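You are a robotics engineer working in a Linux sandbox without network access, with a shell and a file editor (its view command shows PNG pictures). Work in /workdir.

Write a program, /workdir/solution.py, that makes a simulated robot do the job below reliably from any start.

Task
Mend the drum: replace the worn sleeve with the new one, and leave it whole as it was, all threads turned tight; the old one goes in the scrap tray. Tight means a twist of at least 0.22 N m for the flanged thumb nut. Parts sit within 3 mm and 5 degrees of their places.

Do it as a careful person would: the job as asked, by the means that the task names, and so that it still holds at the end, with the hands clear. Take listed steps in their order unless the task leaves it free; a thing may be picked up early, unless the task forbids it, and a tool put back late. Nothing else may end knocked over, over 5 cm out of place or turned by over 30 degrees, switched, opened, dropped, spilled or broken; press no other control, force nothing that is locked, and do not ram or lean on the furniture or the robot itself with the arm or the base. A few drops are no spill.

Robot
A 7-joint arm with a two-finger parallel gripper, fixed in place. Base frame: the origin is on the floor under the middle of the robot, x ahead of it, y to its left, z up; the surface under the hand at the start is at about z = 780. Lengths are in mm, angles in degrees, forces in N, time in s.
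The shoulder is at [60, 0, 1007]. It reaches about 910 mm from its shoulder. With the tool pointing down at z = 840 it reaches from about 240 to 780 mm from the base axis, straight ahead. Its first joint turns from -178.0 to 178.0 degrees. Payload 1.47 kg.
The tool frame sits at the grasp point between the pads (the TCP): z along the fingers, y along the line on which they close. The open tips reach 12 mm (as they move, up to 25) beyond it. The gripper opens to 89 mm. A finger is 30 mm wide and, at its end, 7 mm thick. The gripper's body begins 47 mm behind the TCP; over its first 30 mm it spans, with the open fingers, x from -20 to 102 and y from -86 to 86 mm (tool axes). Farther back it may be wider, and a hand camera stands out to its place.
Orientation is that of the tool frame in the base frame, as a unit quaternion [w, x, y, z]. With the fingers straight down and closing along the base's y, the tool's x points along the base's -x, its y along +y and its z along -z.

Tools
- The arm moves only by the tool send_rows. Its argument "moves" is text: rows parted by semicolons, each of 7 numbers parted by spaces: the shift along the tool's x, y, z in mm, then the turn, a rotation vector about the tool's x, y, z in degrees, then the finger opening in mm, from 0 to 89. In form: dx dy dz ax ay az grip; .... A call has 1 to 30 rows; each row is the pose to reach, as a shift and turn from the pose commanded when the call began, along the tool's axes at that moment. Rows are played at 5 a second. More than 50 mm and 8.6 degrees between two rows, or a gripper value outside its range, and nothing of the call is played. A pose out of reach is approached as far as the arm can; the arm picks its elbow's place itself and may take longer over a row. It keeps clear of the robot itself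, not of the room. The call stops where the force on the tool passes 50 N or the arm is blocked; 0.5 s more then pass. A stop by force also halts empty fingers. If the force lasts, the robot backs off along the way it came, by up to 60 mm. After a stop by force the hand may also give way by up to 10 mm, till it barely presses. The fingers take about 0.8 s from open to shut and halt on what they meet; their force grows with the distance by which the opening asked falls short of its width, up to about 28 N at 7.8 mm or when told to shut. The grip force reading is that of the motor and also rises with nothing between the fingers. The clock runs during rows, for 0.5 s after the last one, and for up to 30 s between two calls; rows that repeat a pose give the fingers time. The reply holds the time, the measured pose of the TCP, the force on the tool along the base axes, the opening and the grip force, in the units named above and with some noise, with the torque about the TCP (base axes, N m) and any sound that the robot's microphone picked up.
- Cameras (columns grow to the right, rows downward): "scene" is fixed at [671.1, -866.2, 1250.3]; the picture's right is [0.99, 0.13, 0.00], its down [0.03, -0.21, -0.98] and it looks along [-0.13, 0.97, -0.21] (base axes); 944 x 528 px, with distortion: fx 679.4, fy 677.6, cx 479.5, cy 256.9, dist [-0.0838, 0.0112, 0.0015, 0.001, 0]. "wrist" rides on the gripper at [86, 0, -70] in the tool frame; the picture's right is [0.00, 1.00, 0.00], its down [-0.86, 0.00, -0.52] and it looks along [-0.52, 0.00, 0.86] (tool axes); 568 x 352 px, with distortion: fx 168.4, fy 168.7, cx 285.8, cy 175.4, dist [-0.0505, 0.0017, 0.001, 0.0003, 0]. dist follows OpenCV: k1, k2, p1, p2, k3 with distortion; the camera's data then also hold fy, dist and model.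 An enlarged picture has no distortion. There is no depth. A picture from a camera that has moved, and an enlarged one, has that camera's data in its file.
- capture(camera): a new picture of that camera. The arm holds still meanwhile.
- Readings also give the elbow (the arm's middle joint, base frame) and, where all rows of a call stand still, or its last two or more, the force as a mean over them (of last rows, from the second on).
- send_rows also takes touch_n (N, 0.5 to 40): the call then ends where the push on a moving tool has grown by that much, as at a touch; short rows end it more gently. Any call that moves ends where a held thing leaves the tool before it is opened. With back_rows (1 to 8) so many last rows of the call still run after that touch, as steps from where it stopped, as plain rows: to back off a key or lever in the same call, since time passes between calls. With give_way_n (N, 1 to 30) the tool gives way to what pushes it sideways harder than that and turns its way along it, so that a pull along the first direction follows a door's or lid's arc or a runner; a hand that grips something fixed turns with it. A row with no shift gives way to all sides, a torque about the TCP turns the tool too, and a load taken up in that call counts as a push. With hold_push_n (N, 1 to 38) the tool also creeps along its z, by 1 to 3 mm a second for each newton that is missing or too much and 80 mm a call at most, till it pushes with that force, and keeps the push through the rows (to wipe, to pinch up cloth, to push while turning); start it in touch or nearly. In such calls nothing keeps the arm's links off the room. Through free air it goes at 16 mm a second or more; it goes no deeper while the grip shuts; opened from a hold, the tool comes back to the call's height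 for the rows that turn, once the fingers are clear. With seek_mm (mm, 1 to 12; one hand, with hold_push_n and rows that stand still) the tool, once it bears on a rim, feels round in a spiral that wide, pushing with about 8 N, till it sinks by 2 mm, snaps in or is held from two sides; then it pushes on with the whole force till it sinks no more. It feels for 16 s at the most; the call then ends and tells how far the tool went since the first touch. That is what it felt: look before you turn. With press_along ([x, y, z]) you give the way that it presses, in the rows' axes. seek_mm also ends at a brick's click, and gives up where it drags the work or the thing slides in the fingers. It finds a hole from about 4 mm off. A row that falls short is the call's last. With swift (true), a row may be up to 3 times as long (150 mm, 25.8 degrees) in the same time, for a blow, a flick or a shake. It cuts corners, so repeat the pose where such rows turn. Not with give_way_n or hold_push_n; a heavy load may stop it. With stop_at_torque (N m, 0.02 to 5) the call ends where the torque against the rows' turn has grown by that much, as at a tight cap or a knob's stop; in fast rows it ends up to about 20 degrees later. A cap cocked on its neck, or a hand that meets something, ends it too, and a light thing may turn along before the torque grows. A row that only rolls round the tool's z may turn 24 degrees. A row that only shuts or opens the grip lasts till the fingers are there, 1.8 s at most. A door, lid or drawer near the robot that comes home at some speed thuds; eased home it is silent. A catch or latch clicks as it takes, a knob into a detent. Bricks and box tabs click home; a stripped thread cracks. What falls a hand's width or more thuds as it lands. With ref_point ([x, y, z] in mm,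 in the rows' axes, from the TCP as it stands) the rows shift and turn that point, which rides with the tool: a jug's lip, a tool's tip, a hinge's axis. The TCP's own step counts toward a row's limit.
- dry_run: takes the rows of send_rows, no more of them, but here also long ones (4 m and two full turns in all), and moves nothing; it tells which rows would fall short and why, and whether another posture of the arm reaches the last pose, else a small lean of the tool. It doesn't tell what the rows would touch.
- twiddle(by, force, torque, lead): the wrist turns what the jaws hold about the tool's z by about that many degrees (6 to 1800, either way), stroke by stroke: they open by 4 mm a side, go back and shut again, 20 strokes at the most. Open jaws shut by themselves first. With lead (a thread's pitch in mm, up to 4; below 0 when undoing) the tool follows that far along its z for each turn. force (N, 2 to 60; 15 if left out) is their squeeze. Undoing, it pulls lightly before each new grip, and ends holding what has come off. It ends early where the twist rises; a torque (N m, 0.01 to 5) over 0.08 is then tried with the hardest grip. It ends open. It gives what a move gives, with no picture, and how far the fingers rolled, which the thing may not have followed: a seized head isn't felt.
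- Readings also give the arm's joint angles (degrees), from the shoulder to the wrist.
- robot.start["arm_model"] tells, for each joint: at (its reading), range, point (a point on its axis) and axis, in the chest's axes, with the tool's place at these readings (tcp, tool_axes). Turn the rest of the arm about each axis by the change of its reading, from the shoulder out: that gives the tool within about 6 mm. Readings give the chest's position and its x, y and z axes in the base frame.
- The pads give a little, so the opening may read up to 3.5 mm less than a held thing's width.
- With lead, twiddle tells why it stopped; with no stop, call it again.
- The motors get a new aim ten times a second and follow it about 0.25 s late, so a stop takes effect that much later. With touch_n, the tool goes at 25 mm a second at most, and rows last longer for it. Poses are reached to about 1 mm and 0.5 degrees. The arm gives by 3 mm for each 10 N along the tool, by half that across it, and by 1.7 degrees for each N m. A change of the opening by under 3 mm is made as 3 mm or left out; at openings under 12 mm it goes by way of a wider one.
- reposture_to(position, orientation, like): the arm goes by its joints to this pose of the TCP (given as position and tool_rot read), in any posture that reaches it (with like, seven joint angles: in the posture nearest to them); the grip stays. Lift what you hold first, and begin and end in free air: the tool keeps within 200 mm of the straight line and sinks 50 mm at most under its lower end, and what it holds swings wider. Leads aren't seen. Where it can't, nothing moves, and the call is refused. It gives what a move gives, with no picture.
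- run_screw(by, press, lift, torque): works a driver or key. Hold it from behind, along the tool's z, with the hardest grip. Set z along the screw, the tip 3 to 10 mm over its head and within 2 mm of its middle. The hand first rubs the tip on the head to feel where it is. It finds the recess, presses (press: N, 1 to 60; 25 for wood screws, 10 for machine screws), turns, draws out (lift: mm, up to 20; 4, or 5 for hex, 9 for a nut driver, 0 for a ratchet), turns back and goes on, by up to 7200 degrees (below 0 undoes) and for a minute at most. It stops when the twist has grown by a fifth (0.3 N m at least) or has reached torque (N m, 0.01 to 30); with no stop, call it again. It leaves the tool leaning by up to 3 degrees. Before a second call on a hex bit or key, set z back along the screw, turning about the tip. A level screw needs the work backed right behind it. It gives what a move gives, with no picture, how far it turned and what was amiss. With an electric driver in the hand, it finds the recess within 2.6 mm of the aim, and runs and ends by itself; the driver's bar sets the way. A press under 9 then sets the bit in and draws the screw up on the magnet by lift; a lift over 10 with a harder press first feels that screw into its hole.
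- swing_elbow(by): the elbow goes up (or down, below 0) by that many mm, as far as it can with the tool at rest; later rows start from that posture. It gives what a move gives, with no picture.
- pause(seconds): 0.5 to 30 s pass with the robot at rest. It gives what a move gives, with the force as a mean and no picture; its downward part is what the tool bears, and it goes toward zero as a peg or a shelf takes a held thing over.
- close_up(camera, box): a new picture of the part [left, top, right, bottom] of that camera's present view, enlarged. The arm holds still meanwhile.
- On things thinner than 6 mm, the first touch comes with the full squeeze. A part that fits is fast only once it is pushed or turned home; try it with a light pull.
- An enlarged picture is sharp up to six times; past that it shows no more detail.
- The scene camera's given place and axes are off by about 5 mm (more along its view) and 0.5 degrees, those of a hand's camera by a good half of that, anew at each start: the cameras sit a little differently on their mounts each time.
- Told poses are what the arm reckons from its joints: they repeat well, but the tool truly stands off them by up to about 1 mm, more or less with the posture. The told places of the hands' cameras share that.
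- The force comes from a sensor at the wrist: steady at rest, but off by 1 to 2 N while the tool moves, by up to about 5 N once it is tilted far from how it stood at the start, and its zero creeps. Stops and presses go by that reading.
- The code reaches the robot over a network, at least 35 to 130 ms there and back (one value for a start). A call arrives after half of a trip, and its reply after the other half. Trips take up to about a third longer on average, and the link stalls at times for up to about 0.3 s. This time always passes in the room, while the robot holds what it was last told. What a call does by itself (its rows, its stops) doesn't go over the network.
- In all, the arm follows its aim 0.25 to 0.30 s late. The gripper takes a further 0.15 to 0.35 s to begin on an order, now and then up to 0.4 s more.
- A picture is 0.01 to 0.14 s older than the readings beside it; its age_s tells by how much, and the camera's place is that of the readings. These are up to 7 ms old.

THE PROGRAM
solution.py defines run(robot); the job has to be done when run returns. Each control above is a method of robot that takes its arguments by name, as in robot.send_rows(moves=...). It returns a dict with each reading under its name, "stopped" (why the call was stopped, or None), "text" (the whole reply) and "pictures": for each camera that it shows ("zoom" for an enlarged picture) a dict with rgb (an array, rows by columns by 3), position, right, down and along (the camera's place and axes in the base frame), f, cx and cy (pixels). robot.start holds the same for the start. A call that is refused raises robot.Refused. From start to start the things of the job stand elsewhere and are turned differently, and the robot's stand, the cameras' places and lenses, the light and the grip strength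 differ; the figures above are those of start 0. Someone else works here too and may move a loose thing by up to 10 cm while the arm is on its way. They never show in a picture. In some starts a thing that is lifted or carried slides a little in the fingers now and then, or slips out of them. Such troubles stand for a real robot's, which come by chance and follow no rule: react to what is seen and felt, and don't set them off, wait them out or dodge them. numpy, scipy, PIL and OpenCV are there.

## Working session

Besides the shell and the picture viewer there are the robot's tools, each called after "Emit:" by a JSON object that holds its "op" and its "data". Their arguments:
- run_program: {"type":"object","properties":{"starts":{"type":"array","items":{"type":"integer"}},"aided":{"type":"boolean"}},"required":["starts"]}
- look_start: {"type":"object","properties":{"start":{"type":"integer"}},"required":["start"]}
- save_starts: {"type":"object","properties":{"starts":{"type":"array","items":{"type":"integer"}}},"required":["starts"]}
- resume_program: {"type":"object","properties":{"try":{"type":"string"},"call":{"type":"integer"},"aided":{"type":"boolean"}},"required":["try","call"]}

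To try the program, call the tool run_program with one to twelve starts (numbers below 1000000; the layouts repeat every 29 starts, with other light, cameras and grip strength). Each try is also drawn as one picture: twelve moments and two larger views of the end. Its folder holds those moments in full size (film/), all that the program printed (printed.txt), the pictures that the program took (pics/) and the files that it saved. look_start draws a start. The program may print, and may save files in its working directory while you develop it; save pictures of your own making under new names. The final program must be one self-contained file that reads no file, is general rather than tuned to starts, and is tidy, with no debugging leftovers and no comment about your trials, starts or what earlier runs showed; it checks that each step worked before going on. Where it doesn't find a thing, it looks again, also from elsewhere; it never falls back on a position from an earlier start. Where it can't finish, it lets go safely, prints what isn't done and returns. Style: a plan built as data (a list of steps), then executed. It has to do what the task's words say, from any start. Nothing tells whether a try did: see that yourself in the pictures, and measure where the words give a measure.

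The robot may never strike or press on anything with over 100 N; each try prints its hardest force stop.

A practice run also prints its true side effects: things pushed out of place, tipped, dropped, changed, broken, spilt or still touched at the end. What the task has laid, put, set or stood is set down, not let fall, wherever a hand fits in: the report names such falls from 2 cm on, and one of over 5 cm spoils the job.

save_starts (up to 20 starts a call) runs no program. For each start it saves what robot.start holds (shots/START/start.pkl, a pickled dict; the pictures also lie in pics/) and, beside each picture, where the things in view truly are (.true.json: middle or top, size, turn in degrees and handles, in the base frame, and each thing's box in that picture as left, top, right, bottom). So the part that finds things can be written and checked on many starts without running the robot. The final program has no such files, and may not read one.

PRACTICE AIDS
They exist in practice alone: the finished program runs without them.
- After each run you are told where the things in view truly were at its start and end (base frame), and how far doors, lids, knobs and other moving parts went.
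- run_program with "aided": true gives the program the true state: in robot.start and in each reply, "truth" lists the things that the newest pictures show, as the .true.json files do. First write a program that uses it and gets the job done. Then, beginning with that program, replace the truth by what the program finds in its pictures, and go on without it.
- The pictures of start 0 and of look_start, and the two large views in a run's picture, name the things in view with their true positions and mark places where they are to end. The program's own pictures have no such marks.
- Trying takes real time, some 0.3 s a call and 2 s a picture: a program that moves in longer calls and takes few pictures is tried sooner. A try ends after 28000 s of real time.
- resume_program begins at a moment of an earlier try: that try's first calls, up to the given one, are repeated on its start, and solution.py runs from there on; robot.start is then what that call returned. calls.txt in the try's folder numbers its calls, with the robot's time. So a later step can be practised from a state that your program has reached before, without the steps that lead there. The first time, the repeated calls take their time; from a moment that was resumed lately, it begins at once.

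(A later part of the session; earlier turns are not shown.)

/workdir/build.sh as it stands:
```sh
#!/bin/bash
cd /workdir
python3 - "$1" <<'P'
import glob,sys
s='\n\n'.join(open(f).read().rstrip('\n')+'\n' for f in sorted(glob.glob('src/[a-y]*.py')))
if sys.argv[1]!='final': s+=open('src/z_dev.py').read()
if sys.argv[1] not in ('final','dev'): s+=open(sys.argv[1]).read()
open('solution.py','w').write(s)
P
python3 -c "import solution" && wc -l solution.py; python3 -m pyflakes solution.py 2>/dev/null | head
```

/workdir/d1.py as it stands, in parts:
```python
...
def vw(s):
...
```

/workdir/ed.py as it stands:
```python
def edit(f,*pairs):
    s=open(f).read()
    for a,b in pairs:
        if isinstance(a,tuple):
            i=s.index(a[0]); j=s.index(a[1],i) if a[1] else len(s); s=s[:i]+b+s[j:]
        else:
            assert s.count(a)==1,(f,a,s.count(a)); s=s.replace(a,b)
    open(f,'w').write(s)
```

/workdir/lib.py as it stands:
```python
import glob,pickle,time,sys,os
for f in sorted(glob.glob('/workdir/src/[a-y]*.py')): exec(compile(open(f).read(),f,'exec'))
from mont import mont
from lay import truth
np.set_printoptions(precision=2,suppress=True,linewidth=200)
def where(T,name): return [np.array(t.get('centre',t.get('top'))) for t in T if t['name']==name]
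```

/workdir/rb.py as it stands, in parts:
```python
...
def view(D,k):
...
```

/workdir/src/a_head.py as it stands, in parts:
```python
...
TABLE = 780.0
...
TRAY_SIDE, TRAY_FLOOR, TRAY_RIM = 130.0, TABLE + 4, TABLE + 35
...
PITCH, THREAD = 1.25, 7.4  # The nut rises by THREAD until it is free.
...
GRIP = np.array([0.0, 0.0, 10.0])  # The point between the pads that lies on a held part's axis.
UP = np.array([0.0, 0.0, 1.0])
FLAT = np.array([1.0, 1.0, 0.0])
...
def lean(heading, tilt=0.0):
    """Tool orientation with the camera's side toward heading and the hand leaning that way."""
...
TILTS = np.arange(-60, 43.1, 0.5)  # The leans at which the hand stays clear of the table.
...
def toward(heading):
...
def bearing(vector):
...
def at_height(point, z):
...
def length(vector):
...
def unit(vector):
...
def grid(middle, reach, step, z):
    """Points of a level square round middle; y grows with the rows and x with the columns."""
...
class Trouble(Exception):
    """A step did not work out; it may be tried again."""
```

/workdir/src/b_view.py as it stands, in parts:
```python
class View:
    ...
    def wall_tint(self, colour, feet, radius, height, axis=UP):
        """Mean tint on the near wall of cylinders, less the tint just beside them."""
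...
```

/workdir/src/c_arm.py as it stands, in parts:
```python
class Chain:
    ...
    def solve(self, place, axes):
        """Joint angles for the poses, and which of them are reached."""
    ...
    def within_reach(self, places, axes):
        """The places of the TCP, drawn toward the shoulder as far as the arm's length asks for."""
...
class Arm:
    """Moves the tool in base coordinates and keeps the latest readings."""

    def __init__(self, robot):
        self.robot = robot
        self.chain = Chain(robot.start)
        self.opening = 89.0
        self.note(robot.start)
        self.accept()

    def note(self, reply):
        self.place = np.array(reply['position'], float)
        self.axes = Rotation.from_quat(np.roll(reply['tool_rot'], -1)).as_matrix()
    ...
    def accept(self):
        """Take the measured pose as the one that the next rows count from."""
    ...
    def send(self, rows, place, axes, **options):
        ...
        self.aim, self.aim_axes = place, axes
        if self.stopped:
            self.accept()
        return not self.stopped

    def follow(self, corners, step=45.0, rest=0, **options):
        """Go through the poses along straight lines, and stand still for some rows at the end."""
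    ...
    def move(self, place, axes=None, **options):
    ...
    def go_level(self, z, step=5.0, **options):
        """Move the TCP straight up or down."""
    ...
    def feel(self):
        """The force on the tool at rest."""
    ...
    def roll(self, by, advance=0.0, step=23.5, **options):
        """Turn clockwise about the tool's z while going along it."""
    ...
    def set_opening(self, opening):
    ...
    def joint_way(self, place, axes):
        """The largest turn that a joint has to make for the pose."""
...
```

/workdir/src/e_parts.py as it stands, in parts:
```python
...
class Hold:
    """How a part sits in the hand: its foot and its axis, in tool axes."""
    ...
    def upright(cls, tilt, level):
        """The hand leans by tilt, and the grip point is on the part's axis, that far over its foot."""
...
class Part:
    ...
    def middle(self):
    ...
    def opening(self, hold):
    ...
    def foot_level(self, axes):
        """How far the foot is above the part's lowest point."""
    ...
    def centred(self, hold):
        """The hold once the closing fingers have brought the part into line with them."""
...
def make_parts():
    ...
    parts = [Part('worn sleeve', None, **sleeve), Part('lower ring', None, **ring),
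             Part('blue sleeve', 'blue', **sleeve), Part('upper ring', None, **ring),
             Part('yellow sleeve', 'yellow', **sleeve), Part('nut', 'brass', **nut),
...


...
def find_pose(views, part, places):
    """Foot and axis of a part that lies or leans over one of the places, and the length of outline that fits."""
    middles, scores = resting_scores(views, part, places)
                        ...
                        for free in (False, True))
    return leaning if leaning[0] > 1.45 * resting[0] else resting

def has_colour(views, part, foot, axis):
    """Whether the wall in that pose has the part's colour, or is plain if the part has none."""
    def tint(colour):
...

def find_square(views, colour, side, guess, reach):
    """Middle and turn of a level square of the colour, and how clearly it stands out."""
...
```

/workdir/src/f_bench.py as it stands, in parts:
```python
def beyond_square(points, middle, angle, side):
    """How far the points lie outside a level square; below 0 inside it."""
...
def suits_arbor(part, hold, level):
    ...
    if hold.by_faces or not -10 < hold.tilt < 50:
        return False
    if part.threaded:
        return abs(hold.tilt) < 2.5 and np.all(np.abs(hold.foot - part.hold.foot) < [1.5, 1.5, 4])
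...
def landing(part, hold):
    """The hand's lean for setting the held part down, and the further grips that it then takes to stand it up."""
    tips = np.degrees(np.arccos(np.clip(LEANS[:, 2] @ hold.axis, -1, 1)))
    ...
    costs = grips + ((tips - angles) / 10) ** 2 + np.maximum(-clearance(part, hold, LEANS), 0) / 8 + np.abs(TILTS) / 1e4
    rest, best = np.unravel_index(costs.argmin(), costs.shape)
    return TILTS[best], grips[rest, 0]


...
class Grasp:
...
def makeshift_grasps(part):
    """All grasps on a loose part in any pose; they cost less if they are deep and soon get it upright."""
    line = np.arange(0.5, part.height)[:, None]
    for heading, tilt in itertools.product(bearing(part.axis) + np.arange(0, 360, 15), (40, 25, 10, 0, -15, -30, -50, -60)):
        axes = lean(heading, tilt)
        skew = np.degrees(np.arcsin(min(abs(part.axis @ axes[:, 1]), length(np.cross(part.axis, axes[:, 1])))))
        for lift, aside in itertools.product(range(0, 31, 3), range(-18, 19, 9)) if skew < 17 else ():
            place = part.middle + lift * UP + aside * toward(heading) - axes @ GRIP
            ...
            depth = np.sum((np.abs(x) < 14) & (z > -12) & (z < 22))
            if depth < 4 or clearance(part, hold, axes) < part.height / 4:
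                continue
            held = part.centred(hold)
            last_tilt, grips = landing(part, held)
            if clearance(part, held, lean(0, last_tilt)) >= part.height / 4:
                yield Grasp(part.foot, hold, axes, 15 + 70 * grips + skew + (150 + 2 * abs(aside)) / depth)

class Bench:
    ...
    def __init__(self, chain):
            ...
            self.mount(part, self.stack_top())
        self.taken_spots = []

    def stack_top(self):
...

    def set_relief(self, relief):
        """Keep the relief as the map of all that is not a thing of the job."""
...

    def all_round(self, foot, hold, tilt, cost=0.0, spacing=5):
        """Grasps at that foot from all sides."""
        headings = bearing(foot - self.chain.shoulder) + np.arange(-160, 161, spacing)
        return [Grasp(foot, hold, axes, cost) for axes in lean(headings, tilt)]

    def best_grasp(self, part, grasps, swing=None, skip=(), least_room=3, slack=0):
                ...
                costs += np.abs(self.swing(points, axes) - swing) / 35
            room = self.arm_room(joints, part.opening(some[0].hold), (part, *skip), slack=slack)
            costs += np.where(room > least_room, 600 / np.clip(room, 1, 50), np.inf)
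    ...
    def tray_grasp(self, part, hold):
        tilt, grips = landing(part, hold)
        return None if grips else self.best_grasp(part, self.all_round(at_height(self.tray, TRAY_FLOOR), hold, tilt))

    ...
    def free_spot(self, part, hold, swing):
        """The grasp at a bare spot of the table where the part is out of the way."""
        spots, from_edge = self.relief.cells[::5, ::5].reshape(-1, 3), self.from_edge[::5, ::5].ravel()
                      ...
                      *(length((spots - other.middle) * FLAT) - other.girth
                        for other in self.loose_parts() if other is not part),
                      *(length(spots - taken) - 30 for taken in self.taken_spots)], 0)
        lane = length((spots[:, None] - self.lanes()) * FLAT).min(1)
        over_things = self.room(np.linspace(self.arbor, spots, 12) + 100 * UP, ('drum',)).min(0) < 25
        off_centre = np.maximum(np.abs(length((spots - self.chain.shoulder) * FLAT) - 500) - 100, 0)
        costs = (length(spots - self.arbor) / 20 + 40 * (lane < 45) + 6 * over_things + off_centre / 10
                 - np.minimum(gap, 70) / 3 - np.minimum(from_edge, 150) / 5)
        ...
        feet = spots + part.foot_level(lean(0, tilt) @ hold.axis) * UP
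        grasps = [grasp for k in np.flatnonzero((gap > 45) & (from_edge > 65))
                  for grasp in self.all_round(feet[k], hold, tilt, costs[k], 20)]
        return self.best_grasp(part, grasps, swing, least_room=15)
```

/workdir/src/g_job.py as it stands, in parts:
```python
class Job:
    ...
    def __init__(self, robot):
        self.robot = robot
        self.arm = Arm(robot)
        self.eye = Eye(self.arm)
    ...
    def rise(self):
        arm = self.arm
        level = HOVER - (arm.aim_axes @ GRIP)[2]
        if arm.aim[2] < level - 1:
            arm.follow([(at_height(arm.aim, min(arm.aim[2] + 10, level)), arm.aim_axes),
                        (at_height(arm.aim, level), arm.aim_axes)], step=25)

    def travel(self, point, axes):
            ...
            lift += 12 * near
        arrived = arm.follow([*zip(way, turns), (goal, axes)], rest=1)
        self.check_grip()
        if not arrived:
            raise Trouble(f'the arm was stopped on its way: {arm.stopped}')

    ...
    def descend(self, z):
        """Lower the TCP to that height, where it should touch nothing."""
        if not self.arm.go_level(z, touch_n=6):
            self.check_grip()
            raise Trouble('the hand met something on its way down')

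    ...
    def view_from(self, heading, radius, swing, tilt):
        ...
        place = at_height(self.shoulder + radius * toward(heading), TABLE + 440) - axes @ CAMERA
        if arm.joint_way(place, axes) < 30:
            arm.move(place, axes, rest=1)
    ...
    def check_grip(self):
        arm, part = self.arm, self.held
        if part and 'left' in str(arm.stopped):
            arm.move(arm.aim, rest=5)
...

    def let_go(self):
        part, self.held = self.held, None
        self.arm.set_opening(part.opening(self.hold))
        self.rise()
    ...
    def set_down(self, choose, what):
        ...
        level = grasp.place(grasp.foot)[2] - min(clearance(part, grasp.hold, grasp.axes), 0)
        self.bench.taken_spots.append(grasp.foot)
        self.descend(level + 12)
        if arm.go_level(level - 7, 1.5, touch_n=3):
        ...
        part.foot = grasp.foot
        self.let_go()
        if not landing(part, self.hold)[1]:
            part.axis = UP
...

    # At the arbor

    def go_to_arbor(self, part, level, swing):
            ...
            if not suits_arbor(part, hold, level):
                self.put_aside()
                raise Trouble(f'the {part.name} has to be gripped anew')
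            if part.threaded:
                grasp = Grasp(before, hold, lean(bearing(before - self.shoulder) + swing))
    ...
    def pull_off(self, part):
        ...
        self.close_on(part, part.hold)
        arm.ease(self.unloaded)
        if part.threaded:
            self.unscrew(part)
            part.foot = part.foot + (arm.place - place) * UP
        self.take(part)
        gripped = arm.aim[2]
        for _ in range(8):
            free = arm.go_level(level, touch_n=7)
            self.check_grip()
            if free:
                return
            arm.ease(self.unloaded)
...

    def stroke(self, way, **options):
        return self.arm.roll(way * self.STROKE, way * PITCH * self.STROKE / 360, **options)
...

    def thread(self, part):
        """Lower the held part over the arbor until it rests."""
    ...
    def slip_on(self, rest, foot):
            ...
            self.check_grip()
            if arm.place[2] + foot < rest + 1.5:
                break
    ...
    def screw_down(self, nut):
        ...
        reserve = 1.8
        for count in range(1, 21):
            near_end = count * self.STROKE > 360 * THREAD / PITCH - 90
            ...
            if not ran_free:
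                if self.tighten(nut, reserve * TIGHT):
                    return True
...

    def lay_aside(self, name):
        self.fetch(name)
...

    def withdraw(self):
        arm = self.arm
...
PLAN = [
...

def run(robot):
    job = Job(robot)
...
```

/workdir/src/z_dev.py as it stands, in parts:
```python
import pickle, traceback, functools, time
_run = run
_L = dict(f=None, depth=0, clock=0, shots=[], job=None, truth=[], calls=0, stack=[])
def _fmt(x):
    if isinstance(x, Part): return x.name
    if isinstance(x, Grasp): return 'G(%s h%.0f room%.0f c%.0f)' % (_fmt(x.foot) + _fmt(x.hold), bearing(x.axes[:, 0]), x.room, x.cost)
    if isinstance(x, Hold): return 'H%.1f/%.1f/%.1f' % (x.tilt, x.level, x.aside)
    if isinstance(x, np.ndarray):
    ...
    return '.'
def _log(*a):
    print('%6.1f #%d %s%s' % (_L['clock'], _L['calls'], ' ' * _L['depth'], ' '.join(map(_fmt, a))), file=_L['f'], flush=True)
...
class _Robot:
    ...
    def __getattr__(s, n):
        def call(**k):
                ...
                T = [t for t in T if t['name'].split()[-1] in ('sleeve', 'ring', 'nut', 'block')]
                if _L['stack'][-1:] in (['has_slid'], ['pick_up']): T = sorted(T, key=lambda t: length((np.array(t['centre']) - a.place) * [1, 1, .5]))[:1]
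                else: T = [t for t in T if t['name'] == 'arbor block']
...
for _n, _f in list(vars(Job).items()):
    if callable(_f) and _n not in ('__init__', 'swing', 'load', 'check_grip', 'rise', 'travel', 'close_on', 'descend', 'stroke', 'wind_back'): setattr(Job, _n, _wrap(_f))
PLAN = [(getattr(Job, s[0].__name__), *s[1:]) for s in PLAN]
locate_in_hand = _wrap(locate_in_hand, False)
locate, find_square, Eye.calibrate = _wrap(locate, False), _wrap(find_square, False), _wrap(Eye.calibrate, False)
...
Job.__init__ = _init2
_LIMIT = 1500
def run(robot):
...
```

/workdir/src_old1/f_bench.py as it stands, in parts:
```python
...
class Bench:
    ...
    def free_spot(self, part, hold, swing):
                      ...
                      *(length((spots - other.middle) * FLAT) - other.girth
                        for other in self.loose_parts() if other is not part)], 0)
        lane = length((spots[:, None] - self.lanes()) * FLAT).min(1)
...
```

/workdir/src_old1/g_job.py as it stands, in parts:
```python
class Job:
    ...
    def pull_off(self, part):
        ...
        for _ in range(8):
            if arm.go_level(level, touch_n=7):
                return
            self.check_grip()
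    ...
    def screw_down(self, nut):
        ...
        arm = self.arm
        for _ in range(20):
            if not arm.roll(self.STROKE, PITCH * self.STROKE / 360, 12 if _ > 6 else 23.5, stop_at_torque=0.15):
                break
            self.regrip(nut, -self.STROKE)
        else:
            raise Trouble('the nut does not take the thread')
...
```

```bash
cd /workdir && cat > /tmp/e.py <<'E'
from ed import edit
edit('src/c_arm.py',
('''    """Moves the tool in base coordinates and keeps the latest readings."""

    def __init__(self, robot):
        self.robot = robot
''','''    """Moves the tool in base coordinates, keeps the latest readings and calls check after each move."""

    def __init__(self, robot, check):
        self.robot, self.check = robot, check
'''),
('''        if self.stopped:
            self.accept()
        return not self.stopped
''','''        arrived = not self.stopped
        if not arrived:
            self.accept()
        self.check()
        return arrived
'''),
('''        self.accept()
        return True
''','''        self.accept()
        self.check()
        return True
'''))
edit('src/f_bench.py',
("        self.taken_spots = []\n","        self.blocked = []  # Grip points and tool axes with which the hand met something unforeseen.\n"),
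(''' for other in self.loose_parts() if other is not part),
                      *(length(spots - taken) - 30 for taken in self.taken_spots)], 0)''',''' for other in self.loose_parts() if other is not part)], 0)'''),
("            room = self.arm_room(joints, part.opening(some",'''            for point, turned in self.blocked:
                costs += (length((points - point) * FLAT) < 50) * (30 + 60 * (axes[:, :, 1] @ turned[:, 1] > 0.85))
            room = self.arm_room(joints, part.opening(some'''),
("    def set_relief(",'''    def in_tray(self, part):
        return (part in self.loose_parts() and part.middle[2] < TRAY_RIM
                and beyond_square(part.middle, self.tray, self.tray_turn, TRAY_SIDE) < -10)

    def set_relief('''))
edit('src/g_job.py',
("Arm(robot)","Arm(robot, self.check_grip)"),
('''        arrived = arm.follow([*zip(way, turns), (goal, axes)], rest=1)
        self.check_grip()
        if not arrived:
''','''        if not arm.follow([*zip(way, turns), (goal, axes)], rest=1):
'''),
('''        if not self.arm.go_level(z, touch_n=6):
            self.check_grip()
''','''        arm = self.arm
        if not arm.go_level(z, touch_n=6):
            self.bench.blocked.append((arm.place + arm.axes @ GRIP, arm.axes))
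'''),
("        if arm.joint_way(place, axes) < 30:","        place = arm.chain.within_reach(place, axes)\n        if arm.joint_way(place, axes) < 30:"),
("        self.check_grip()\n        arm, part = self.arm, self.held\n        if self.hold.by_faces","        arm, part = self.arm, self.held\n        if self.hold.by_faces"),
("        self.bench.taken_spots.append(grasp.foot)\n",""),
("        self.check_grip()\n        self.bench.taken_spots.pop()\n",""),
('''    def let_go(self):
        part, self.held = self.held, None
''','''    def let_go(self, part):
        self.held = None
'''),
('''            free = arm.go_level(level, touch_n=7)
            self.check_grip()
            if free:
''','''            if arm.go_level(level, touch_n=7):
'''),
('''            self.unscrew(part)
            part.foot = part.foot + (arm.place - place) * UP
''','''            self.unscrew(part)
            part.foot = at_height(part.foot, arm.place[2] - part.hold.foot[2])
'''),
(("    def stroke(", "    def thread("), '''    def stroke(self, nut, way, **options):
        """Turn the gripped nut along its thread. False if its twist stopped the hand."""
        arm, before = self.arm, self.arm.joints[6]
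        ran_free = arm.roll(way * self.STROKE, way * PITCH * self.STROKE / 360, **options)
        nut.foot = nut.foot - way * PITCH * abs(arm.joints[6] - before) / 360 * UP
        return ran_free

    def turns_from_seat(self, nut):
        under = self.bench.stack[-2]
        return (nut.foot[2] - under.foot[2] - under.height) / PITCH

    def unscrew(self, nut):
        """Turn the nut stroke by stroke until it follows a light pull."""
        arm = self.arm
        for _ in range(15):
            self.stroke(nut, -1)
            if self.turns_from_seat(nut) > THREAD / PITCH + 0.5:
                level = arm.aim[2]
                if arm.go_level(level + 5, 1, touch_n=5) and (arm.feel() - self.unloaded)[2] > -4:
                    return
                arm.go_level(level - 1)
                nut.foot = nut.foot - UP
            self.wind_back(nut, -1)
            self.close_on(nut, nut.hold)
        arm.set_opening(nut.opening(nut.hold))
        raise Trouble('the nut does not come off')

'''),
('''            self.check_grip()
            return False
''','''            return False
'''),
("                self.check_grip()\n                arm.ease","                arm.ease"),
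("            self.check_grip()\n            if arm.place[2] + foot","            if arm.place[2] + foot"),
(("        for count in range(1, 21):","                if self.tighten("),'''        for _ in range(20):
            ran_free = self.stroke(nut, 1, step=12 if self.turns_from_seat(nut) < 1 else 23.5, stop_at_torque=0.15)
            self.wind_back(nut, 1)
            if not ran_free and self.turns_from_seat(nut) < 2:
'''),
(("    def lay_aside(","    def withdraw("),'''    def lay_aside(self, part):
        self.fetch(part)
        self.put_aside()

    def scrap(self, part):
        bench = self.bench
        if part.axis is None and not self.held:
            self.search(part)
        if not bench.in_tray(part) or bench.table_grasp(part):
            self.fetch(part)
            self.find_tray()
            if not bench.tray_grasp(part, self.hold):
                self.grip_anew(part)
            self.set_down(lambda: bench.tray_grasp(part, self.hold), 'scrap tray')
        self.find_tray()
        if not bench.in_tray(part):
            part.axis = None
            raise Trouble(f'the {part.name} is not in the scrap tray')

    def fit(self, part):
        bench = self.bench
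        self.fetch(part)
        self.thread(part)
        bench.mount(part, bench.stack_top())
        self.let_go(part)
        if not self.sight_arbor():
            bench.stack.remove(part)
            part.axis = None
            raise Trouble(f'the {part.name} is not on the arbor')

    def screw_on(self, nut):
        self.fetch(nut)
        self.thread(nut)
        self.held = None
        self.bench.mount(nut, self.bench.stack_top() + THREAD)
        tight = self.screw_down(nut)
        self.let_go(nut)
        if not tight:
            raise Trouble('the nut does not get tight')

'''),
('''        arm = self.arm
        self.rise()
        arm.move(arm.aim + 90 * (UP''','''        arm = self.arm
        if self.held:
            self.put_aside()
        self.rise()
        arm.move(arm.aim + 90 * (UP'''),
('''                self.put_aside()
                raise Trouble(f'the {part.name} has to be gripped anew')
            if part.threaded''','''                self.grip_anew(part)
            if part.threaded'''),
('''        self.put_aside()
        raise Trouble(f'the {part.name} has to be gripped anew')
''','''        self.grip_anew(part)
'''),
("    # At the arbor\n",'''    def grip_anew(self, part):
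        self.put_aside()
        raise Trouble(f'the {part.name} has to be gripped anew')

    # At the arbor
'''),
(("def run(robot):",None),'''def attempt(job, step, *names):
    """Try a step until it has worked. Gives None then, else the last trouble."""
    for _ in range(12):
        try:
            return step(job, *(job.bench.parts[name] for name in names))
        except (Trouble, job.robot.Refused) as trouble:
            reason = trouble
    return reason


def run(robot):
    job = Job(robot)
    for number, entry in enumerate(PLAN):
        trouble = attempt(job, *entry)
        if trouble:
            rest = [' '.join([step.__name__.replace('_', ' '), *names]) for step, *names in PLAN[number:]]
            print(f'Stopped, as {trouble}. Not done:', ', '.join(rest))
            break
    attempt(job, Job.withdraw)
'''))
s=open('src/g_job.py').read().replace("self.let_go()","self.let_go(part)"); open('src/g_job.py','w').write(s)
edit('src/z_dev.py',
("return 'H%.1f/%.1f/%.1f' % (x.tilt, x.level, x.aside)","return 'H%s%.1f/%.1f/%.1f' % ('F' * int(x.by_faces), x.tilt, *(lean(0, x.tilt) @ (GRIP - x.foot))[::-2])"),
("'G(%s h%.0f room%.0f c%.0f)' % (_fmt(x.foot) + _fmt(x.hold), bearing(x.axes[:, 0]),","'G(%s %s room%.0f c%.0f)' % (_fmt(x.foot) + _fmt(x.hold), _fmt(x.axes),"),
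("(['has_slid'], ['pick_up'])","(['has_slid'], ['sight_part'])"),
("'stroke', 'wind_back')","'stroke', 'wind_back', 'turns_from_seat')"),
("locate_in_hand = _wrap(locate_in_hand, False)","locate_in_hand, find_pose, has_colour = _wrap(locate_in_hand, False), _wrap(find_pose, False), _wrap(has_colour, False)"),
("_LIMIT = 1500","_LIMIT = 2200"))
edit('src/f_bench.py',("    def in_tray(",'''    def open_places(self, middle, reach, step, besides=()):
        """Places on the ground round the middle at which no known part is."""
        places = grid(middle, reach, step, TABLE).reshape(-1, 3)
        places[:, 2] = self.ground(places)
        for other in [self.arbor, *besides, *(part.middle for part in self.loose_parts())]:
            places = places[length((places - other) * FLAT) > 18]
        return places

    def in_tray('''))
E
PYTHONPATH=. python3 /tmp/e.py && ./build.sh dev; grep -n check_grip src/*.py
cat > d4.py <<'E'
from d1 import *
sys.argv=sys.argv
exec(open('src/z_dev.py').read().split('def _log')[0].replace('_run = run',''))
last=None
for i,e in enumerate(S):
    if not e['t'] or e['c'][2]<775: continue
    if e['run']!=last:
        D,T=load(e['run']); B=bench(D,T); last=e['run']; del D
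    part=B.parts[e['name']]; part.axis=None
    if part in B.stack: B.stack.remove(part)
    V=[vw(s) for s in e['shots'][::-1]][:2]; c=e['c']; t=time.time()
    fit,foot,axis=find_pose(V,part,B.open_places(c+[2,1,0],15,3)); t1=time.time()
    part.foot,part.axis=foot,axis
    tints=[np.mean([v.wall_tint(k,foot[None],part.radius,part.height,axis) for v in V]) for k in ('red','blue','yellow','brass')]
    g=B.table_grasp(part,0); t2=time.time()
    out=''
    if g:
        h=part.centred(g.hold); f=B.free_spot(part,h,0); out=_fmt(g.hold)+' '+_fmt(g.axes)+' room%d c%d land %s'%(g.room,g.cost,landing(part,h)[1])+(' '+_fmt(f.axes) if f else ' NOSPOT')
    print(i,e['name'][:6],e['t']['tilt'],'%d'%np.degrees(np.arccos(axis[2]*.99999)),'fit %d e%.1f'%(fit,length(part.middle-c)),' '.join('%d'%(100*x) for x in tints),out,'%.0f+%.0f+%.0fs'%(t1-t,t2-t1,time.time()-t2))
E
python3 d4.py
```

```text
1616 solution.py
src/g_job.py:7:        self.arm = Arm(robot, self.check_grip)
src/g_job.py:262:    def check_grip(self):
src/z_dev.py:54:    if callable(_f) and _n not in ('__init__', 'swing', 'load', 'check_grip', 'rise', 'travel', 'close_on', 'descend', 'stroke', 'wind_back', 'turns_from_seat'): setattr(Job, _n, _wrap(_f))
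0 new sl 90 89 fit 102 e1.2 61 0 0 0 H-65.0/24.5/-6.0 h166/t25 room23 c66 land 0 h-6/t-60 2+1+1s
1 nut 0 0 fit 152 e1.1 0 0 52 62 H-0.0/21.0/0.0 h-100/t0 room13 c45 land 0 h-66/t0 4+0+0s
2 yellow 90 89 fit 106 e1.4 0 0 48 47 H-65.0/25.0/-6.0 h138/t25 room57 c57 land 0 h-179/t-60 2+1+1s
3 upper  0 0 fit 150 e1.7 0 0 0 0 H40.0/22.0/0.0 h141/t40 room14 c78 land 0 h-72/t40 3+0+0s
4 blue s 180 0 fit 160 e0.8 0 49 0 0 H40.0/28.0/0.0 h153/t40 room45 c17 land 0 h-72/t40 2+0+0s
7 new sl 0 0 fit 162 e0.9 61 0 0 0 H40.0/28.0/0.0 h-70/t40 room49 c14 land 0 h-3/t40 2+0+0s
8 nut 0 0 fit 142 e0.4 0 0 46 55 H-0.0/21.0/0.0 h34/t-0 room50 c23 land 0 h53/t-0 4+0+0s
9 yellow 90 90 fit 71 e2.3 0 0 60 59 H-105.0/34.0/-12.0 h35/t-15 room-4 c226 land 1 h57/t-15 2+2+0s
14 new sl 90 89 fit 81 e2.4 55 0 0 0 H115.0/7.0/3.0 h-126/t25 room47 c39 land 0 h-34/t-60 2+1+1s
15 nut 0 0 fit 142 e1.1 0 0 61 64 H25.0/24.9/9.0 h75/t25 room5 c171 land 0 h52/t25 3+1+0s
17 upper  0 0 fit 146 e1.5 0 1 0 0 H40.0/22.0/0.0 h-101/t40 room24 c44 land 0 h80/t40 3+0+0s
19 lower  0 0 fit 161 e0.9 0 3 0 0 H40.0/22.0/0.0 h-179/t40 room8 c81 land 0 h80/t40 3+1+0s
20 worn s 90 89 fit 127 e2.4 0 0 7 8 H115.0/7.0/6.0 h-8/t25 room26 c45 land 0 h-34/t-60 2+1+1s
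21 new sl 180 0 fit 140 e1.4 55 0 0 0 H10.0/31.0/-9.0 h-30/t10 room21 c54 land 0 h-63/t10 2+2+0s
22 nut 106 105 fit 95 e1.8 0 0 45 43 H-81.0/7.4/-8.7 h-85/t25 room51 c105 land 1 h-59/t25 3+0+0s
23 yellow 90 89 fit 94 e1.2 0 0 55 55 H-65.0/25.0/-9.0 h43/t25 room7 c103 land 0 h-134/t-60 2+1+1s
24 upper  0 0 fit 143 e1.1 0 0 0 0 H10.0/21.0/-9.0 h15/t10 room13 c94 land 0 h-52/t10 3+1+0s
25 blue s 90 90 fit 93 e1.3 0 55 0 0 H115.0/7.0/3.0 h-132/t25 room51 c36 land 0 h32/t-60 2+1+2s
26 lower  180 0 fit 141 e1.6 0 0 0 0 H40.0/22.0/0.0 h-61/t40 room27 c22 land 0 h-150/t40 3+0+1s
28 new sl 180 0 fit 148 e0.2 53 0 0 0 H40.0/28.0/0.0 h-98/t40 room51 c14 land 0 h-38/t40 2+0+0s
29 nut 0 0 fit 131 e0.7 0 0 51 61 H-0.0/21.0/0.0 h87/t-0 room33 c19 land 0 h30/t-0 4+0+0s
35 new sl 180 0 fit 165 e0.9 63 0 0 0 H40.0/28.0/0.0 h-17/t40 room49 c12 land 0 h-15/t40 2+0+0s
36 nut 180 179 fit 147 e0.7 0 0 40 50 H-170.0/-8.1/-0.0 h54/t10 room15 c161 land 1 h-46/t-60 4+1+1s
42 new sl 0 0 fit 146 e0.7 58 0 0 0 H40.0/28.0/0.0 h110/t40 room26 c43 land 0 h-32/t40 2+0+0s
43 nut 0 0 fit 135 e1.1 0 0 49 52 H-0.0/21.0/0.0 h-48/t0 room8 c69 land 0 h5/t-0 4+1+0s
44 yellow 90 90 fit 128 e0.9 0 0 54 49 H130.0/-2.0/3.0 h-73/t40 room28 c68 land 0 h68/t-50 2+1+0s
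45 upper  180 0 fit 162 e0.2 0 0 0 0 H40.0/22.0/0.0 h-119/t40 room17 c37 land 0 h-32/t40 3+0+0s
46 blue s 18 17 fit 164 e3.2 0 43 0 0 H17.9/33.1/5.5 h-9/t-0 room20 c59 land 0 h2/t18 2+2+0s
47 lower  0 0 fit 146 e0.7 0 0 7 8 H40.0/22.0/0.0 h-136/t40 room44 c17 land 0 h-21/t40 3+0+1s
48 worn s 180 0 fit 145 e1.6 0 0 7 15 H40.0/28.0/0.0 h-131/t40 room32 c35 land 0 h-21/t40 2+0+0s
49 new sl 90 90 fit 117 e0.9 56 0 0 0 H-65.0/33.5/-3.0 h59/t25 room14 c86 land 0 h79/t-60 2+1+1s
50 nut 106 105 fit 97 e1.2 0 0 54 61 H-121.5/-9.4/-0.6 h56/t-15 room20 c152 land 1 h-33/t-16 3+1+0s
51 yellow 90 89 fit 136 e1.0 0 0 61 57 H-50.0/34.0/-3.0 h138/t40 room20 c65 land 0 h76/t-50 2+1+0s
52 upper  90 89 fit 100 e2.3 0 0 0 0 H-65.0/23.8/-3.0 h154/t25 room77 c104 land 0 h79/t-60 3+1+1s
53 blue s 90 90 fit 129 e0.7 0 58 0 0 H115.0/7.0/3.0 h-62/t25 room44 c44 land 0 h79/t-60 2+1+1s
54 lower  0 0 fit 185 e1.0 0 0 0 0 H40.0/22.0/0.0 h-133/t40 room13 c60 land 0 h-44/t40 3+0+0s
55 worn s 0 0 fit 169 e0.9 0 1 12 15 H-60.0/28.0/-9.0 h90/t-60 room0 c102 land 0 h-63/t-60 2+5+1s
56 new sl 90 90 fit 125 e1.0 63 0 0 0 H115.0/7.0/3.0 h-148/t25 room12 c78 land 0 h120/t-60 2+1+0s
57 nut 180 179 fit 147 e0.3 0 0 42 44 H120.0/-5.1/-0.0 h-4/t-60 room59 c114 land 1 h85/t14 4+1+0s
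63 new sl 90 90 fit 91 e1.2 60 0 0 0 H-65.0/24.5/-6.0 h28/t25 room25 c61 land 0 h84/t-60 2+1+1s
64 nut 180 179 fit 150 e0.6 0 0 57 58 H130.0/-11.1/-0.0 h-27/t-50 room32 c127 land 1 h28/t24 3+1+0s
65 yellow 90 89 fit 115 e0.9 0 0 60 56 H-65.0/34.0/-3.0 h-179/t25 room6 c136 land 0 h87/t-60 2+1+1s
66 upper  0 0 fit 171 e0.6 0 0 4 2 H40.0/22.0/0.0 h-85/t40 room32 c21 land 0 h25/t40 3+0+0s
67 blue s 90 90 fit 96 e1.0 0 56 0 0 H115.0/7.0/3.0 h-20/t25 room58 c34 land 0 h87/t-60 2+1+1s
68 lower  0 0 fit 130 e0.4 0 0 0 0 H40.0/22.0/0.0 h-14/t40 room14 c42 land 0 h-34/t40 3+0+0s
```

```bash
cd /workdir && cat > /tmp/e.py <<'E'
from ed import edit
edit('src/f_bench.py',
('''    """The hand's lean for setting the held part down, and the further grips that it then takes to stand it up."""''',
 '''    """The hand's lean for setting the held part down, and what that costs: under 1 if the part comes to stand upright."""'''),
('''    rest, best = np.unravel_index(costs.argmin(), costs.shape)
    return TILTS[best], grips[rest, 0]
''','''    return TILTS[costs.min(0).argmin()], costs.min()
'''),
("            last_tilt, grips = landing","            last_tilt, cost = landing"),
("                yield Grasp(part.foot, hold, axes, 15 + 70 * grips + skew + (150 + 2 * abs(aside)) / depth)",
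 "                steep = max(-40 - min(tilt, last_tilt), 0)\n                yield Grasp(part.foot, hold, axes, 15 + 90 * cost + skew + steep + (150 + 2 * abs(aside)) / depth)"),
('''        tilt, grips = landing(part, hold)
        return None if grips else self.best_grasp(part, self.all_round(at_height(self.tray, TRAY_FLOOR), hold, tilt))''',
'''        tilt, cost = landing(part, hold)
        return self.best_grasp(part, self.all_round(at_height(self.tray, TRAY_FLOOR), hold, tilt)) if cost < 1 else None'''))
edit('src/g_job.py',("if not landing(part, self.hold)[1]:","if landing(part, self.hold)[1] < 1:"))
edit('src/e_parts.py',
("    return leaning if leaning[0] > 1.45 * resting[0] else resting","    return leaning[0], *(leaning if leaning[0] > 1.45 * resting[0] else resting)[1:]"),
('''    """Foot and axis of a part that lies or leans over one of the places, and the length of outline that fits."""''','''    """For a part that lies or leans over one of the places: the length of outline that fits, its foot and axis."""'''),
(('    """Whether the wall in that pose',"def find_square"),'''    """Whether the wall, as far as it shows in that pose, has the part's colour, or is plain if the part has none."""
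    views = [view for view in views
             if length(np.cross(view.place - foot, axis)) - part.radius > 0.1 * length(view.place - foot)]

    def tint(colour):
        return np.mean([view.wall_tint(colour, foot[None], part.radius, part.height, axis) for view in views])
    return not views or (tint(part.colour) > 0.1 if part.colour else max(map(tint, ('red', 'blue', 'yellow'))) < 0.27)


'''))
E
PYTHONPATH=. python3 /tmp/e.py
cat > d5.py <<'E'
from d1 import *
exec(open('src/z_dev.py').read().split('def _log')[0].replace('_run = run',''))
D,T=load('021_start26'); B=bench(D,T)
for name,tip in (('nut',106),('nut',180),('upper ring',90),('blue sleeve',90)):
    part=B.parts[name]
    if part in B.stack: B.stack.remove(part)
    for h in (0,60,120,200,290) if tip<180 else (0,):
        part.axis=-lean(h,tip)[:,2]; part.foot=np.array([450,30,780.])+part.foot_level(part.axis)*UP
        g=B.table_grasp(part,0); hd=part.centred(g.hold); part.axis=None; f=B.free_spot(part,hd,0)
        print(name,h,_fmt(g),'%.2f'%landing(part,hd)[1],_fmt(f.axes),'%.1f'%clearance(part,hd,f.axes),B.chain.solve(g.place(g.foot),g.axes)[0][0].round())
E
python3 d5.py
cat > x4.py <<'E'

class _Dropper:
    """Dev only: lets the held part go at random moments, as a slip would."""
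    def __init__(s, r, chance):
        s._r = r; s.start = r.start; s.Refused = r.Refused; s.held = None; s.left = None; s.chance = chance; s.n = 0
        s.rng = np.random.default_rng(int(abs(r.start['pictures']['scene']['position'][0]) * 100) + _SEED)
    def __getattr__(s, n): return getattr(s._r, n)
    def send_rows(s, **k):
        j = _L['job']; rows = k['moves'].split(';')
        if j.held is not s.held:
            s.held = j.held; s.left = s.rng.integers(5, 60) if j.held and s.n < 4 and s.rng.random() < s.chance * (2.5 if j.held.threaded else 1) else None
        moving = length(np.array(rows[-1].split()[:3], float)) > 8
        if s.left is None or not moving or 'screw_down' in _L['stack']: return s._r.send_rows(**k)
        if s.left >= len(rows):
            s.left -= len(rows); return s._r.send_rows(**k)
        n = s.left; s.left = None; s.n += 1
        rows = rows[:n] + [' '.join(r.split()[:6] + ['%.1f' % (j.arm.width + 9)]) for r in rows[n:n + 3]]
        s._r.send_rows(**dict(k, moves=';'.join(rows)))
        r = dict(s._r.send_rows(moves='0 0 0 0 0 0 %.1f' % j.arm.opening)); r['stopped'] = 'stopped INJECTED: the held thing left the tool'
        return r
_SEED = 0
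_dev_run = run
def run(robot): _dev_run(_Dropper(robot, 0.2))
E
./build.sh x4.py
```

```text
nut 0 G([450.0 30.0 801.9]H-81.0/8.2/-5.8 h0/t25 room81 c125) 1.00 h-24/t25 5.6 [  3.  20.   0. 117.   2.  68.   3.]
nut 60 G([450.0 30.0 801.9]H-81.0/8.2/-5.8 h60/t25 room74 c126) 1.00 h-24/t25 5.6 [ 15.  14.   0. 127. -20.  59. -32.]
nut 120 G([450.0 30.0 801.9]H131.0/8.2/5.8 h-60/t25 room60 c127) 1.00 h7/t25 5.6 [ -5.  10.   0. 132.  25.  55.  38.]
nut 200 G([450.0 30.0 801.9]H131.0/8.2/5.8 h20/t25 room91 c125) 1.00 h7/t25 5.6 [  7.  16.   0. 122.  -6.  66.  -9.]
nut 290 G([450.0 30.0 801.9]H91.0/6.5/11.5 h110/t-15 room73 c131) 1.00 h74/t-15 12.9 [  -3.    4.    0.  138.   20.   45. -128.]
nut 0 G([450.0 30.0 799.7]H130.0/-11.1/0.0 h-75/t-50 room39 c167) 1.00 h7/t24 5.5 [ 29.  12.   0. 138. -57.  62. 147.]
upper ring 0 G([450.0 30.0 800.0]H-65.0/24.0/-3.0 h0/t25 room72 c107) 0.26 h79/t-60 6.5 [  3.  22.   0. 113.   2.  69.   3.]
upper ring 60 G([450.0 30.0 800.0]H-65.0/24.0/-3.0 h60/t25 room63 c109) 0.26 h79/t-60 6.5 [ 16.  16.   0. 124. -20.  60. -31.]
upper ring 120 G([450.0 30.0 800.0]H115.0/-12.0/3.0 h-60/t25 room39 c113) 0.26 h79/t-60 6.5 [ -7.  12.   0. 129.  24.  56.  36.]
upper ring 200 G([450.0 30.0 800.0]H115.0/-12.0/3.0 h20/t25 room99 c108) 0.26 h79/t-60 6.5 [  8.  20.   0. 117.  -6.  68.  -9.]
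upper ring 290 G([450.0 30.0 800.0]H-65.0/24.0/-3.0 h-70/t25 room27 c120) 0.26 h79/t-60 6.5 [-10.  11.   0. 132.  27.  54.  41.]
blue sleeve 0 G([450.0 30.0 804.7]H-50.0/34.0/-3.0 h0/t40 room59 c52) 0.01 h76/t-50 14.6 [ 3. 37.  0. 93.  2. 91.  2.]
blue sleeve 60 G([450.0 30.0 804.7]H-50.0/34.0/-3.0 h60/t40 room35 c58) 0.01 h76/t-50 14.6 [ 22.  26.   0. 110. -24.  78. -26.]
blue sleeve 120 G([450.0 30.0 804.7]H-50.0/34.0/-3.0 h120/t40 room69 c74) 0.01 h76/t-50 14.6 [ 28.   2.   0. 148. -61.  47. -43.]
blue sleeve 200 G([450.0 30.0 804.7]H130.0/-2.0/3.0 h20/t40 room99 c52) 0.01 h76/t-50 14.6 [  9.  30.   0. 103.  -7.  86.  -8.]
blue sleeve 290 G([450.0 30.0 804.7]H130.0/-2.0/3.0 h110/t40 room64 c63) 0.01 h76/t-50 14.6 [ 23.   6.   0. 143. -56.  51. -42.]
1642 solution.py
```

```bash
cd /workdir && cat > /tmp/e.py <<'E'
from ed import edit
edit('src/f_bench.py',
("(40, 25, 10, 0, -15, -30, -50, -60)","(43, 30, 15, 0, -15, -30, -47, -60)"),
("    line = np.arange(0.5, part.height)[:, None]\n","    line = np.arange(0.5, part.height)[:, None]\n    asides = range(-14, 15, 7) if abs(part.axis[2]) > 0.9 else range(-21, 22, 3)\n"),
("range(-18, 19, 9))","asides)"),
("15 + 90 * cost","15 + 150 * cost"))
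E
PYTHONPATH=. python3 /tmp/e.py; python3 d5.py; ./build.sh x4.py
```

```text
nut 0 G([450.0 30.0 801.9]H-91.0/8.2/-5.8 h0/t15 room80 c185) 1.00 h7/t15 6.9 [  4.  12.   0. 128.   1.  55.   3.]
nut 60 G([450.0 30.0 801.9]H-76.0/8.2/-5.8 h60/t30 room72 c187) 1.00 h-44/t30 5.1 [ 17.  17.   0. 123. -22.  65. -29.]
nut 120 G([450.0 30.0 801.9]H136.0/11.1/6.6 h-60/t30 room47 c188) 1.00 h-13/t30 5.1 [ -7.  13.   0. 130.  28.  60.  35.]
nut 200 G([450.0 30.0 801.9]H136.0/11.1/6.6 h20/t30 room93 c186) 1.00 h-13/t30 5.1 [  8.  20.   0. 118.  -6.  72.  -9.]
nut 290 G([450.0 30.0 801.9]H91.0/6.5/11.5 h110/t-15 room73 c191) 1.00 h74/t-15 12.9 [  -3.    4.    0.  138.   20.   45. -128.]
nut 0 G([450.0 30.0 799.7]H133.0/-11.1/0.0 h-75/t-47 room46 c224) 1.00 h-44/t27 5.1 [ 27.  11.   0. 138. -56.  60. 144.]
upper ring 0 G([450.0 30.0 800.0]H-60.0/24.0/-3.0 h0/t30 room66 c79) 0.01 h79/t-60 4.6 [  3.  26.   0. 108.   2.  76.   2.]
upper ring 60 G([450.0 30.0 800.0]H-60.0/24.0/-3.0 h60/t30 room61 c80) 0.01 h79/t-60 4.6 [ 18.  19.   0. 121. -22.  65. -29.]
upper ring 120 G([450.0 30.0 800.0]H120.0/-12.0/3.0 h-60/t30 room24 c94) 0.01 h79/t-60 4.6 [ -9.  15.   0. 126.  26.  61.  33.]
upper ring 200 G([450.0 30.0 800.0]H120.0/-12.0/3.0 h20/t30 room99 c79) 0.01 h79/t-60 4.6 [  8.  24.   0. 112.  -6.  74.  -9.]
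upper ring 290 G([450.0 30.0 800.0]H120.0/-12.0/3.0 h110/t30 room73 c92) 0.01 h79/t-60 4.6 [ 19.   3.   0. 145. -48.  43. -52.]
blue sleeve 0 G([450.0 30.0 804.7]H-47.0/28.0/-3.0 h0/t43 room59 c44) 0.00 h76/t-47 8.6 [ 3. 39.  0. 91.  2. 94.  2.]
blue sleeve 60 G([450.0 30.0 804.7]H-47.0/28.0/-3.0 h60/t43 room32 c52) 0.00 h76/t-47 8.6 [ 22.  28.   0. 109. -25.  80. -25.]
blue sleeve 120 G([450.0 30.0 804.7]H120.0/4.0/3.0 h-60/t30 room39 c61) 0.01 h79/t-60 9.1 [ -8.  13.   0. 128.  27.  61.  34.]
blue sleeve 200 G([450.0 30.0 804.7]H133.0/4.0/3.0 h20/t43 room99 c45) 0.00 h76/t-47 8.6 [  9.  32.   0. 101.  -7.  89.  -8.]
blue sleeve 290 G([450.0 30.0 804.7]H133.0/4.0/3.0 h110/t43 room64 c56) 0.00 h76/t-47 8.6 [ 24.   7.   0. 142. -59.  53. -40.]
1643 solution.py
```

```bash
cd /workdir && cat > /tmp/t.py <<'E'
from lib import *
part=make_parts()['nut']; part.axis=-lean(0,106)[:,2]; part.foot=np.array([450,30,780.])+part.foot_level(part.axis)*UP
line=np.arange(0.5,part.height)[:,None]
for heading,tilt in ((0,43),(180,-60)):
  axes=lean(heading,tilt)
  for lift in (0,3,6,9):
    for aside in (15,18,21):
        place=part.middle+lift*UP+aside*toward(0)-axes@GRIP
        hold=Hold((part.foot-place)@axes,part.axis@axes); x,_,z=(hold.foot+line*hold.axis).T
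        held=part.centred(hold); lt,c=landing(part,held)
        print(tilt,lift,aside,np.sum((np.abs(x)<14)&(z>-12)&(z<22)),'%.1f %.1f'%(clearance(part,hold,axes),clearance(part,held,lean(0,lt))),lt,'%.2f'%c)
E
PYTHONPATH=. python3 /tmp/t.py
```

```text
Traceback (most recent call last):
  File "/tmp/t.py", line 1, in <module>
    from lib import *
  File "/workdir/lib.py", line 2, in <module>
    for f in sorted(glob.glob('/workdir/src/[a-y]*.py')): exec(compile(open(f).read(),f,'exec'))
                                                          ~~~~^^^^^^^^^^^^^^^^^^^^^^^^^^^^^^^^^^
  File "/workdir/src/a_head.py", line 6, in <module>
    import cv2
ModuleNotFoundError: No module named 'cv2'
```

```bash
cd /workdir && cp /tmp/t.py t_.py && python3 t_.py
```

```text
43 0 15 14 -1.4 5.9 -60.0 0.10
43 0 18 10 -1.4 8.8 -60.0 0.10
43 0 21 5 -1.4 11.7 -60.0 0.10
43 3 15 9 1.6 5.2 -60.0 0.10
43 3 18 5 1.6 8.1 -60.0 0.10
43 3 21 0 1.6 11.0 -60.0 0.10
43 6 15 4 4.6 4.5 -60.0 0.10
43 6 18 0 4.6 7.4 -60.0 0.10
43 6 21 0 4.6 10.4 -60.0 0.10
43 9 15 0 7.6 3.8 -60.0 0.10
43 9 18 0 7.6 6.8 -60.0 0.10
43 9 21 0 7.6 9.7 -60.0 0.10
-60 0 15 9 -0.5 4.9 43.0 0.09
-60 0 18 5 -0.5 7.9 43.0 0.09
-60 0 21 1 -0.5 10.8 43.0 0.09
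-60 3 15 7 2.5 4.3 43.0 0.09
-60 3 18 3 2.5 7.2 43.0 0.09
-60 3 21 0 2.5 10.1 43.0 0.09
-60 6 15 4 5.5 3.6 43.0 0.09
-60 6 18 1 5.5 6.5 43.0 0.09
-60 6 21 0 5.5 9.4 43.0 0.09
-60 9 15 2 8.5 2.9 43.0 0.09
-60 9 18 0 8.5 5.8 43.0 0.09
-60 9 21 0 8.5 8.8 43.0 0.09
```

```bash
cd /workdir && cat > t_.py <<'E'
from ed import edit
edit('src/f_bench.py',
("clearance(part, hold, axes) < part.height / 4:","clearance(part, hold, axes) < max(part.height / 4 * part.axis[2], 1.5):"),
(">= part.height / 4:",">= part.height / 5:"))
E
python3 t_.py; python3 d5.py | head -11; ./build.sh x4.py
```

```text
nut 0 G([450.0 30.0 801.9]H-63.0/23.4/-7.0 h0/t43 room59 c82) 0.10 h79/t-60 5.2 [ 3. 38.  0. 92.  2. 93.  2.]
nut 60 G([450.0 30.0 801.9]H-63.0/23.4/-7.0 h60/t43 room30 c91) 0.10 h79/t-60 5.2 [ 22.  28.   0. 110. -25.  79. -25.]
nut 120 G([450.0 30.0 801.9]H-63.0/23.4/-7.0 h120/t43 room70 c103) 0.10 h79/t-60 5.2 [ 28.   4.   0. 147. -65.  49. -39.]
nut 200 G([450.0 30.0 801.9]H136.0/11.1/6.6 h20/t30 room93 c186) 1.00 h-13/t30 5.1 [  8.  20.   0. 118.  -6.  72.  -9.]
nut 290 G([450.0 30.0 801.9]H91.0/6.5/11.5 h110/t-15 room73 c191) 1.00 h74/t-15 12.9 [  -3.    4.    0.  138.   20.   45. -128.]
nut 0 G([450.0 30.0 799.7]H-137.0/-8.2/-0.0 h0/t43 room65 c196) 1.00 h76/t-31 4.0 [ 3. 34.  0. 99.  2. 90.  2.]
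upper ring 0 G([450.0 30.0 800.0]H-60.0/24.0/-3.0 h0/t30 room66 c79) 0.01 h79/t-60 4.6 [  3.  26.   0. 108.   2.  76.   2.]
upper ring 60 G([450.0 30.0 800.0]H-60.0/24.0/-3.0 h60/t30 room61 c80) 0.01 h79/t-60 4.6 [ 18.  19.   0. 121. -22.  65. -29.]
upper ring 120 G([450.0 30.0 800.0]H120.0/-12.0/3.0 h-60/t30 room24 c94) 0.01 h79/t-60 4.6 [ -9.  15.   0. 126.  26.  61.  33.]
upper ring 200 G([450.0 30.0 800.0]H120.0/-12.0/3.0 h20/t30 room99 c79) 0.01 h79/t-60 4.6 [  8.  24.   0. 112.  -6.  74.  -9.]
upper ring 290 G([450.0 30.0 800.0]H120.0/-12.0/3.0 h110/t30 room73 c92) 0.01 h79/t-60 4.6 [ 19.   3.   0. 145. -48.  43. -52.]
1643 solution.py
```

```bash
cd /workdir && cat > t_.py <<'E'
from ed import edit
edit('src/f_bench.py',
('''where the part is out of the way."""''','''where the part is out of the way, and easy to take again."""'''),
('''        grasps = [grasp for k in np.flatnonzero((gap > 45) & (from_edge > 65))
                  for grasp in self.all_round(feet[k], hold, tilt, costs[k], 20)]
''','''        grasps = [replace(grasp, cost=costs[k] - 40 * unit(outward[k]) @ grasp.axes @ hold.axis)
                  for k in np.flatnonzero((gap > 45) & (from_edge > 65)) for grasp in self.all_round(feet[k], hold, tilt, 20)]
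'''),
("        off_centre = np.maximum(np.abs(length((spots - self.chain.shoulder) * FLAT) - 500) - 100, 0)\n","        outward = (spots - self.chain.shoulder) * FLAT\n        off_centre = np.maximum(np.abs(length(outward) - 500) - 100, 0)\n"),
("tilt, cost=0.0, spacing=5)","tilt, spacing=5)"),("Grasp(foot, hold, axes, cost) for","Grasp(foot, hold, axes) for"))
E
python3 t_.py; python3 d5.py | sed -n 4,6p; ./build.sh x4.py
```

```text
nut 200 G([450.0 30.0 801.9]H136.0/11.1/6.6 h20/t30 room93 c186) 1.00 h144/t30 5.1 [  8.  20.   0. 118.  -6.  72.  -9.]
nut 290 G([450.0 30.0 801.9]H91.0/6.5/11.5 h110/t-15 room73 c191) 1.00 h134/t-15 12.9 [  -3.    4.    0.  138.   20.   45. -128.]
nut 0 G([450.0 30.0 799.7]H-137.0/-8.2/-0.0 h0/t43 room65 c196) 1.00 h-36/t-31 4.0 [ 3. 34.  0. 99.  2. 90.  2.]
1644 solution.py
```

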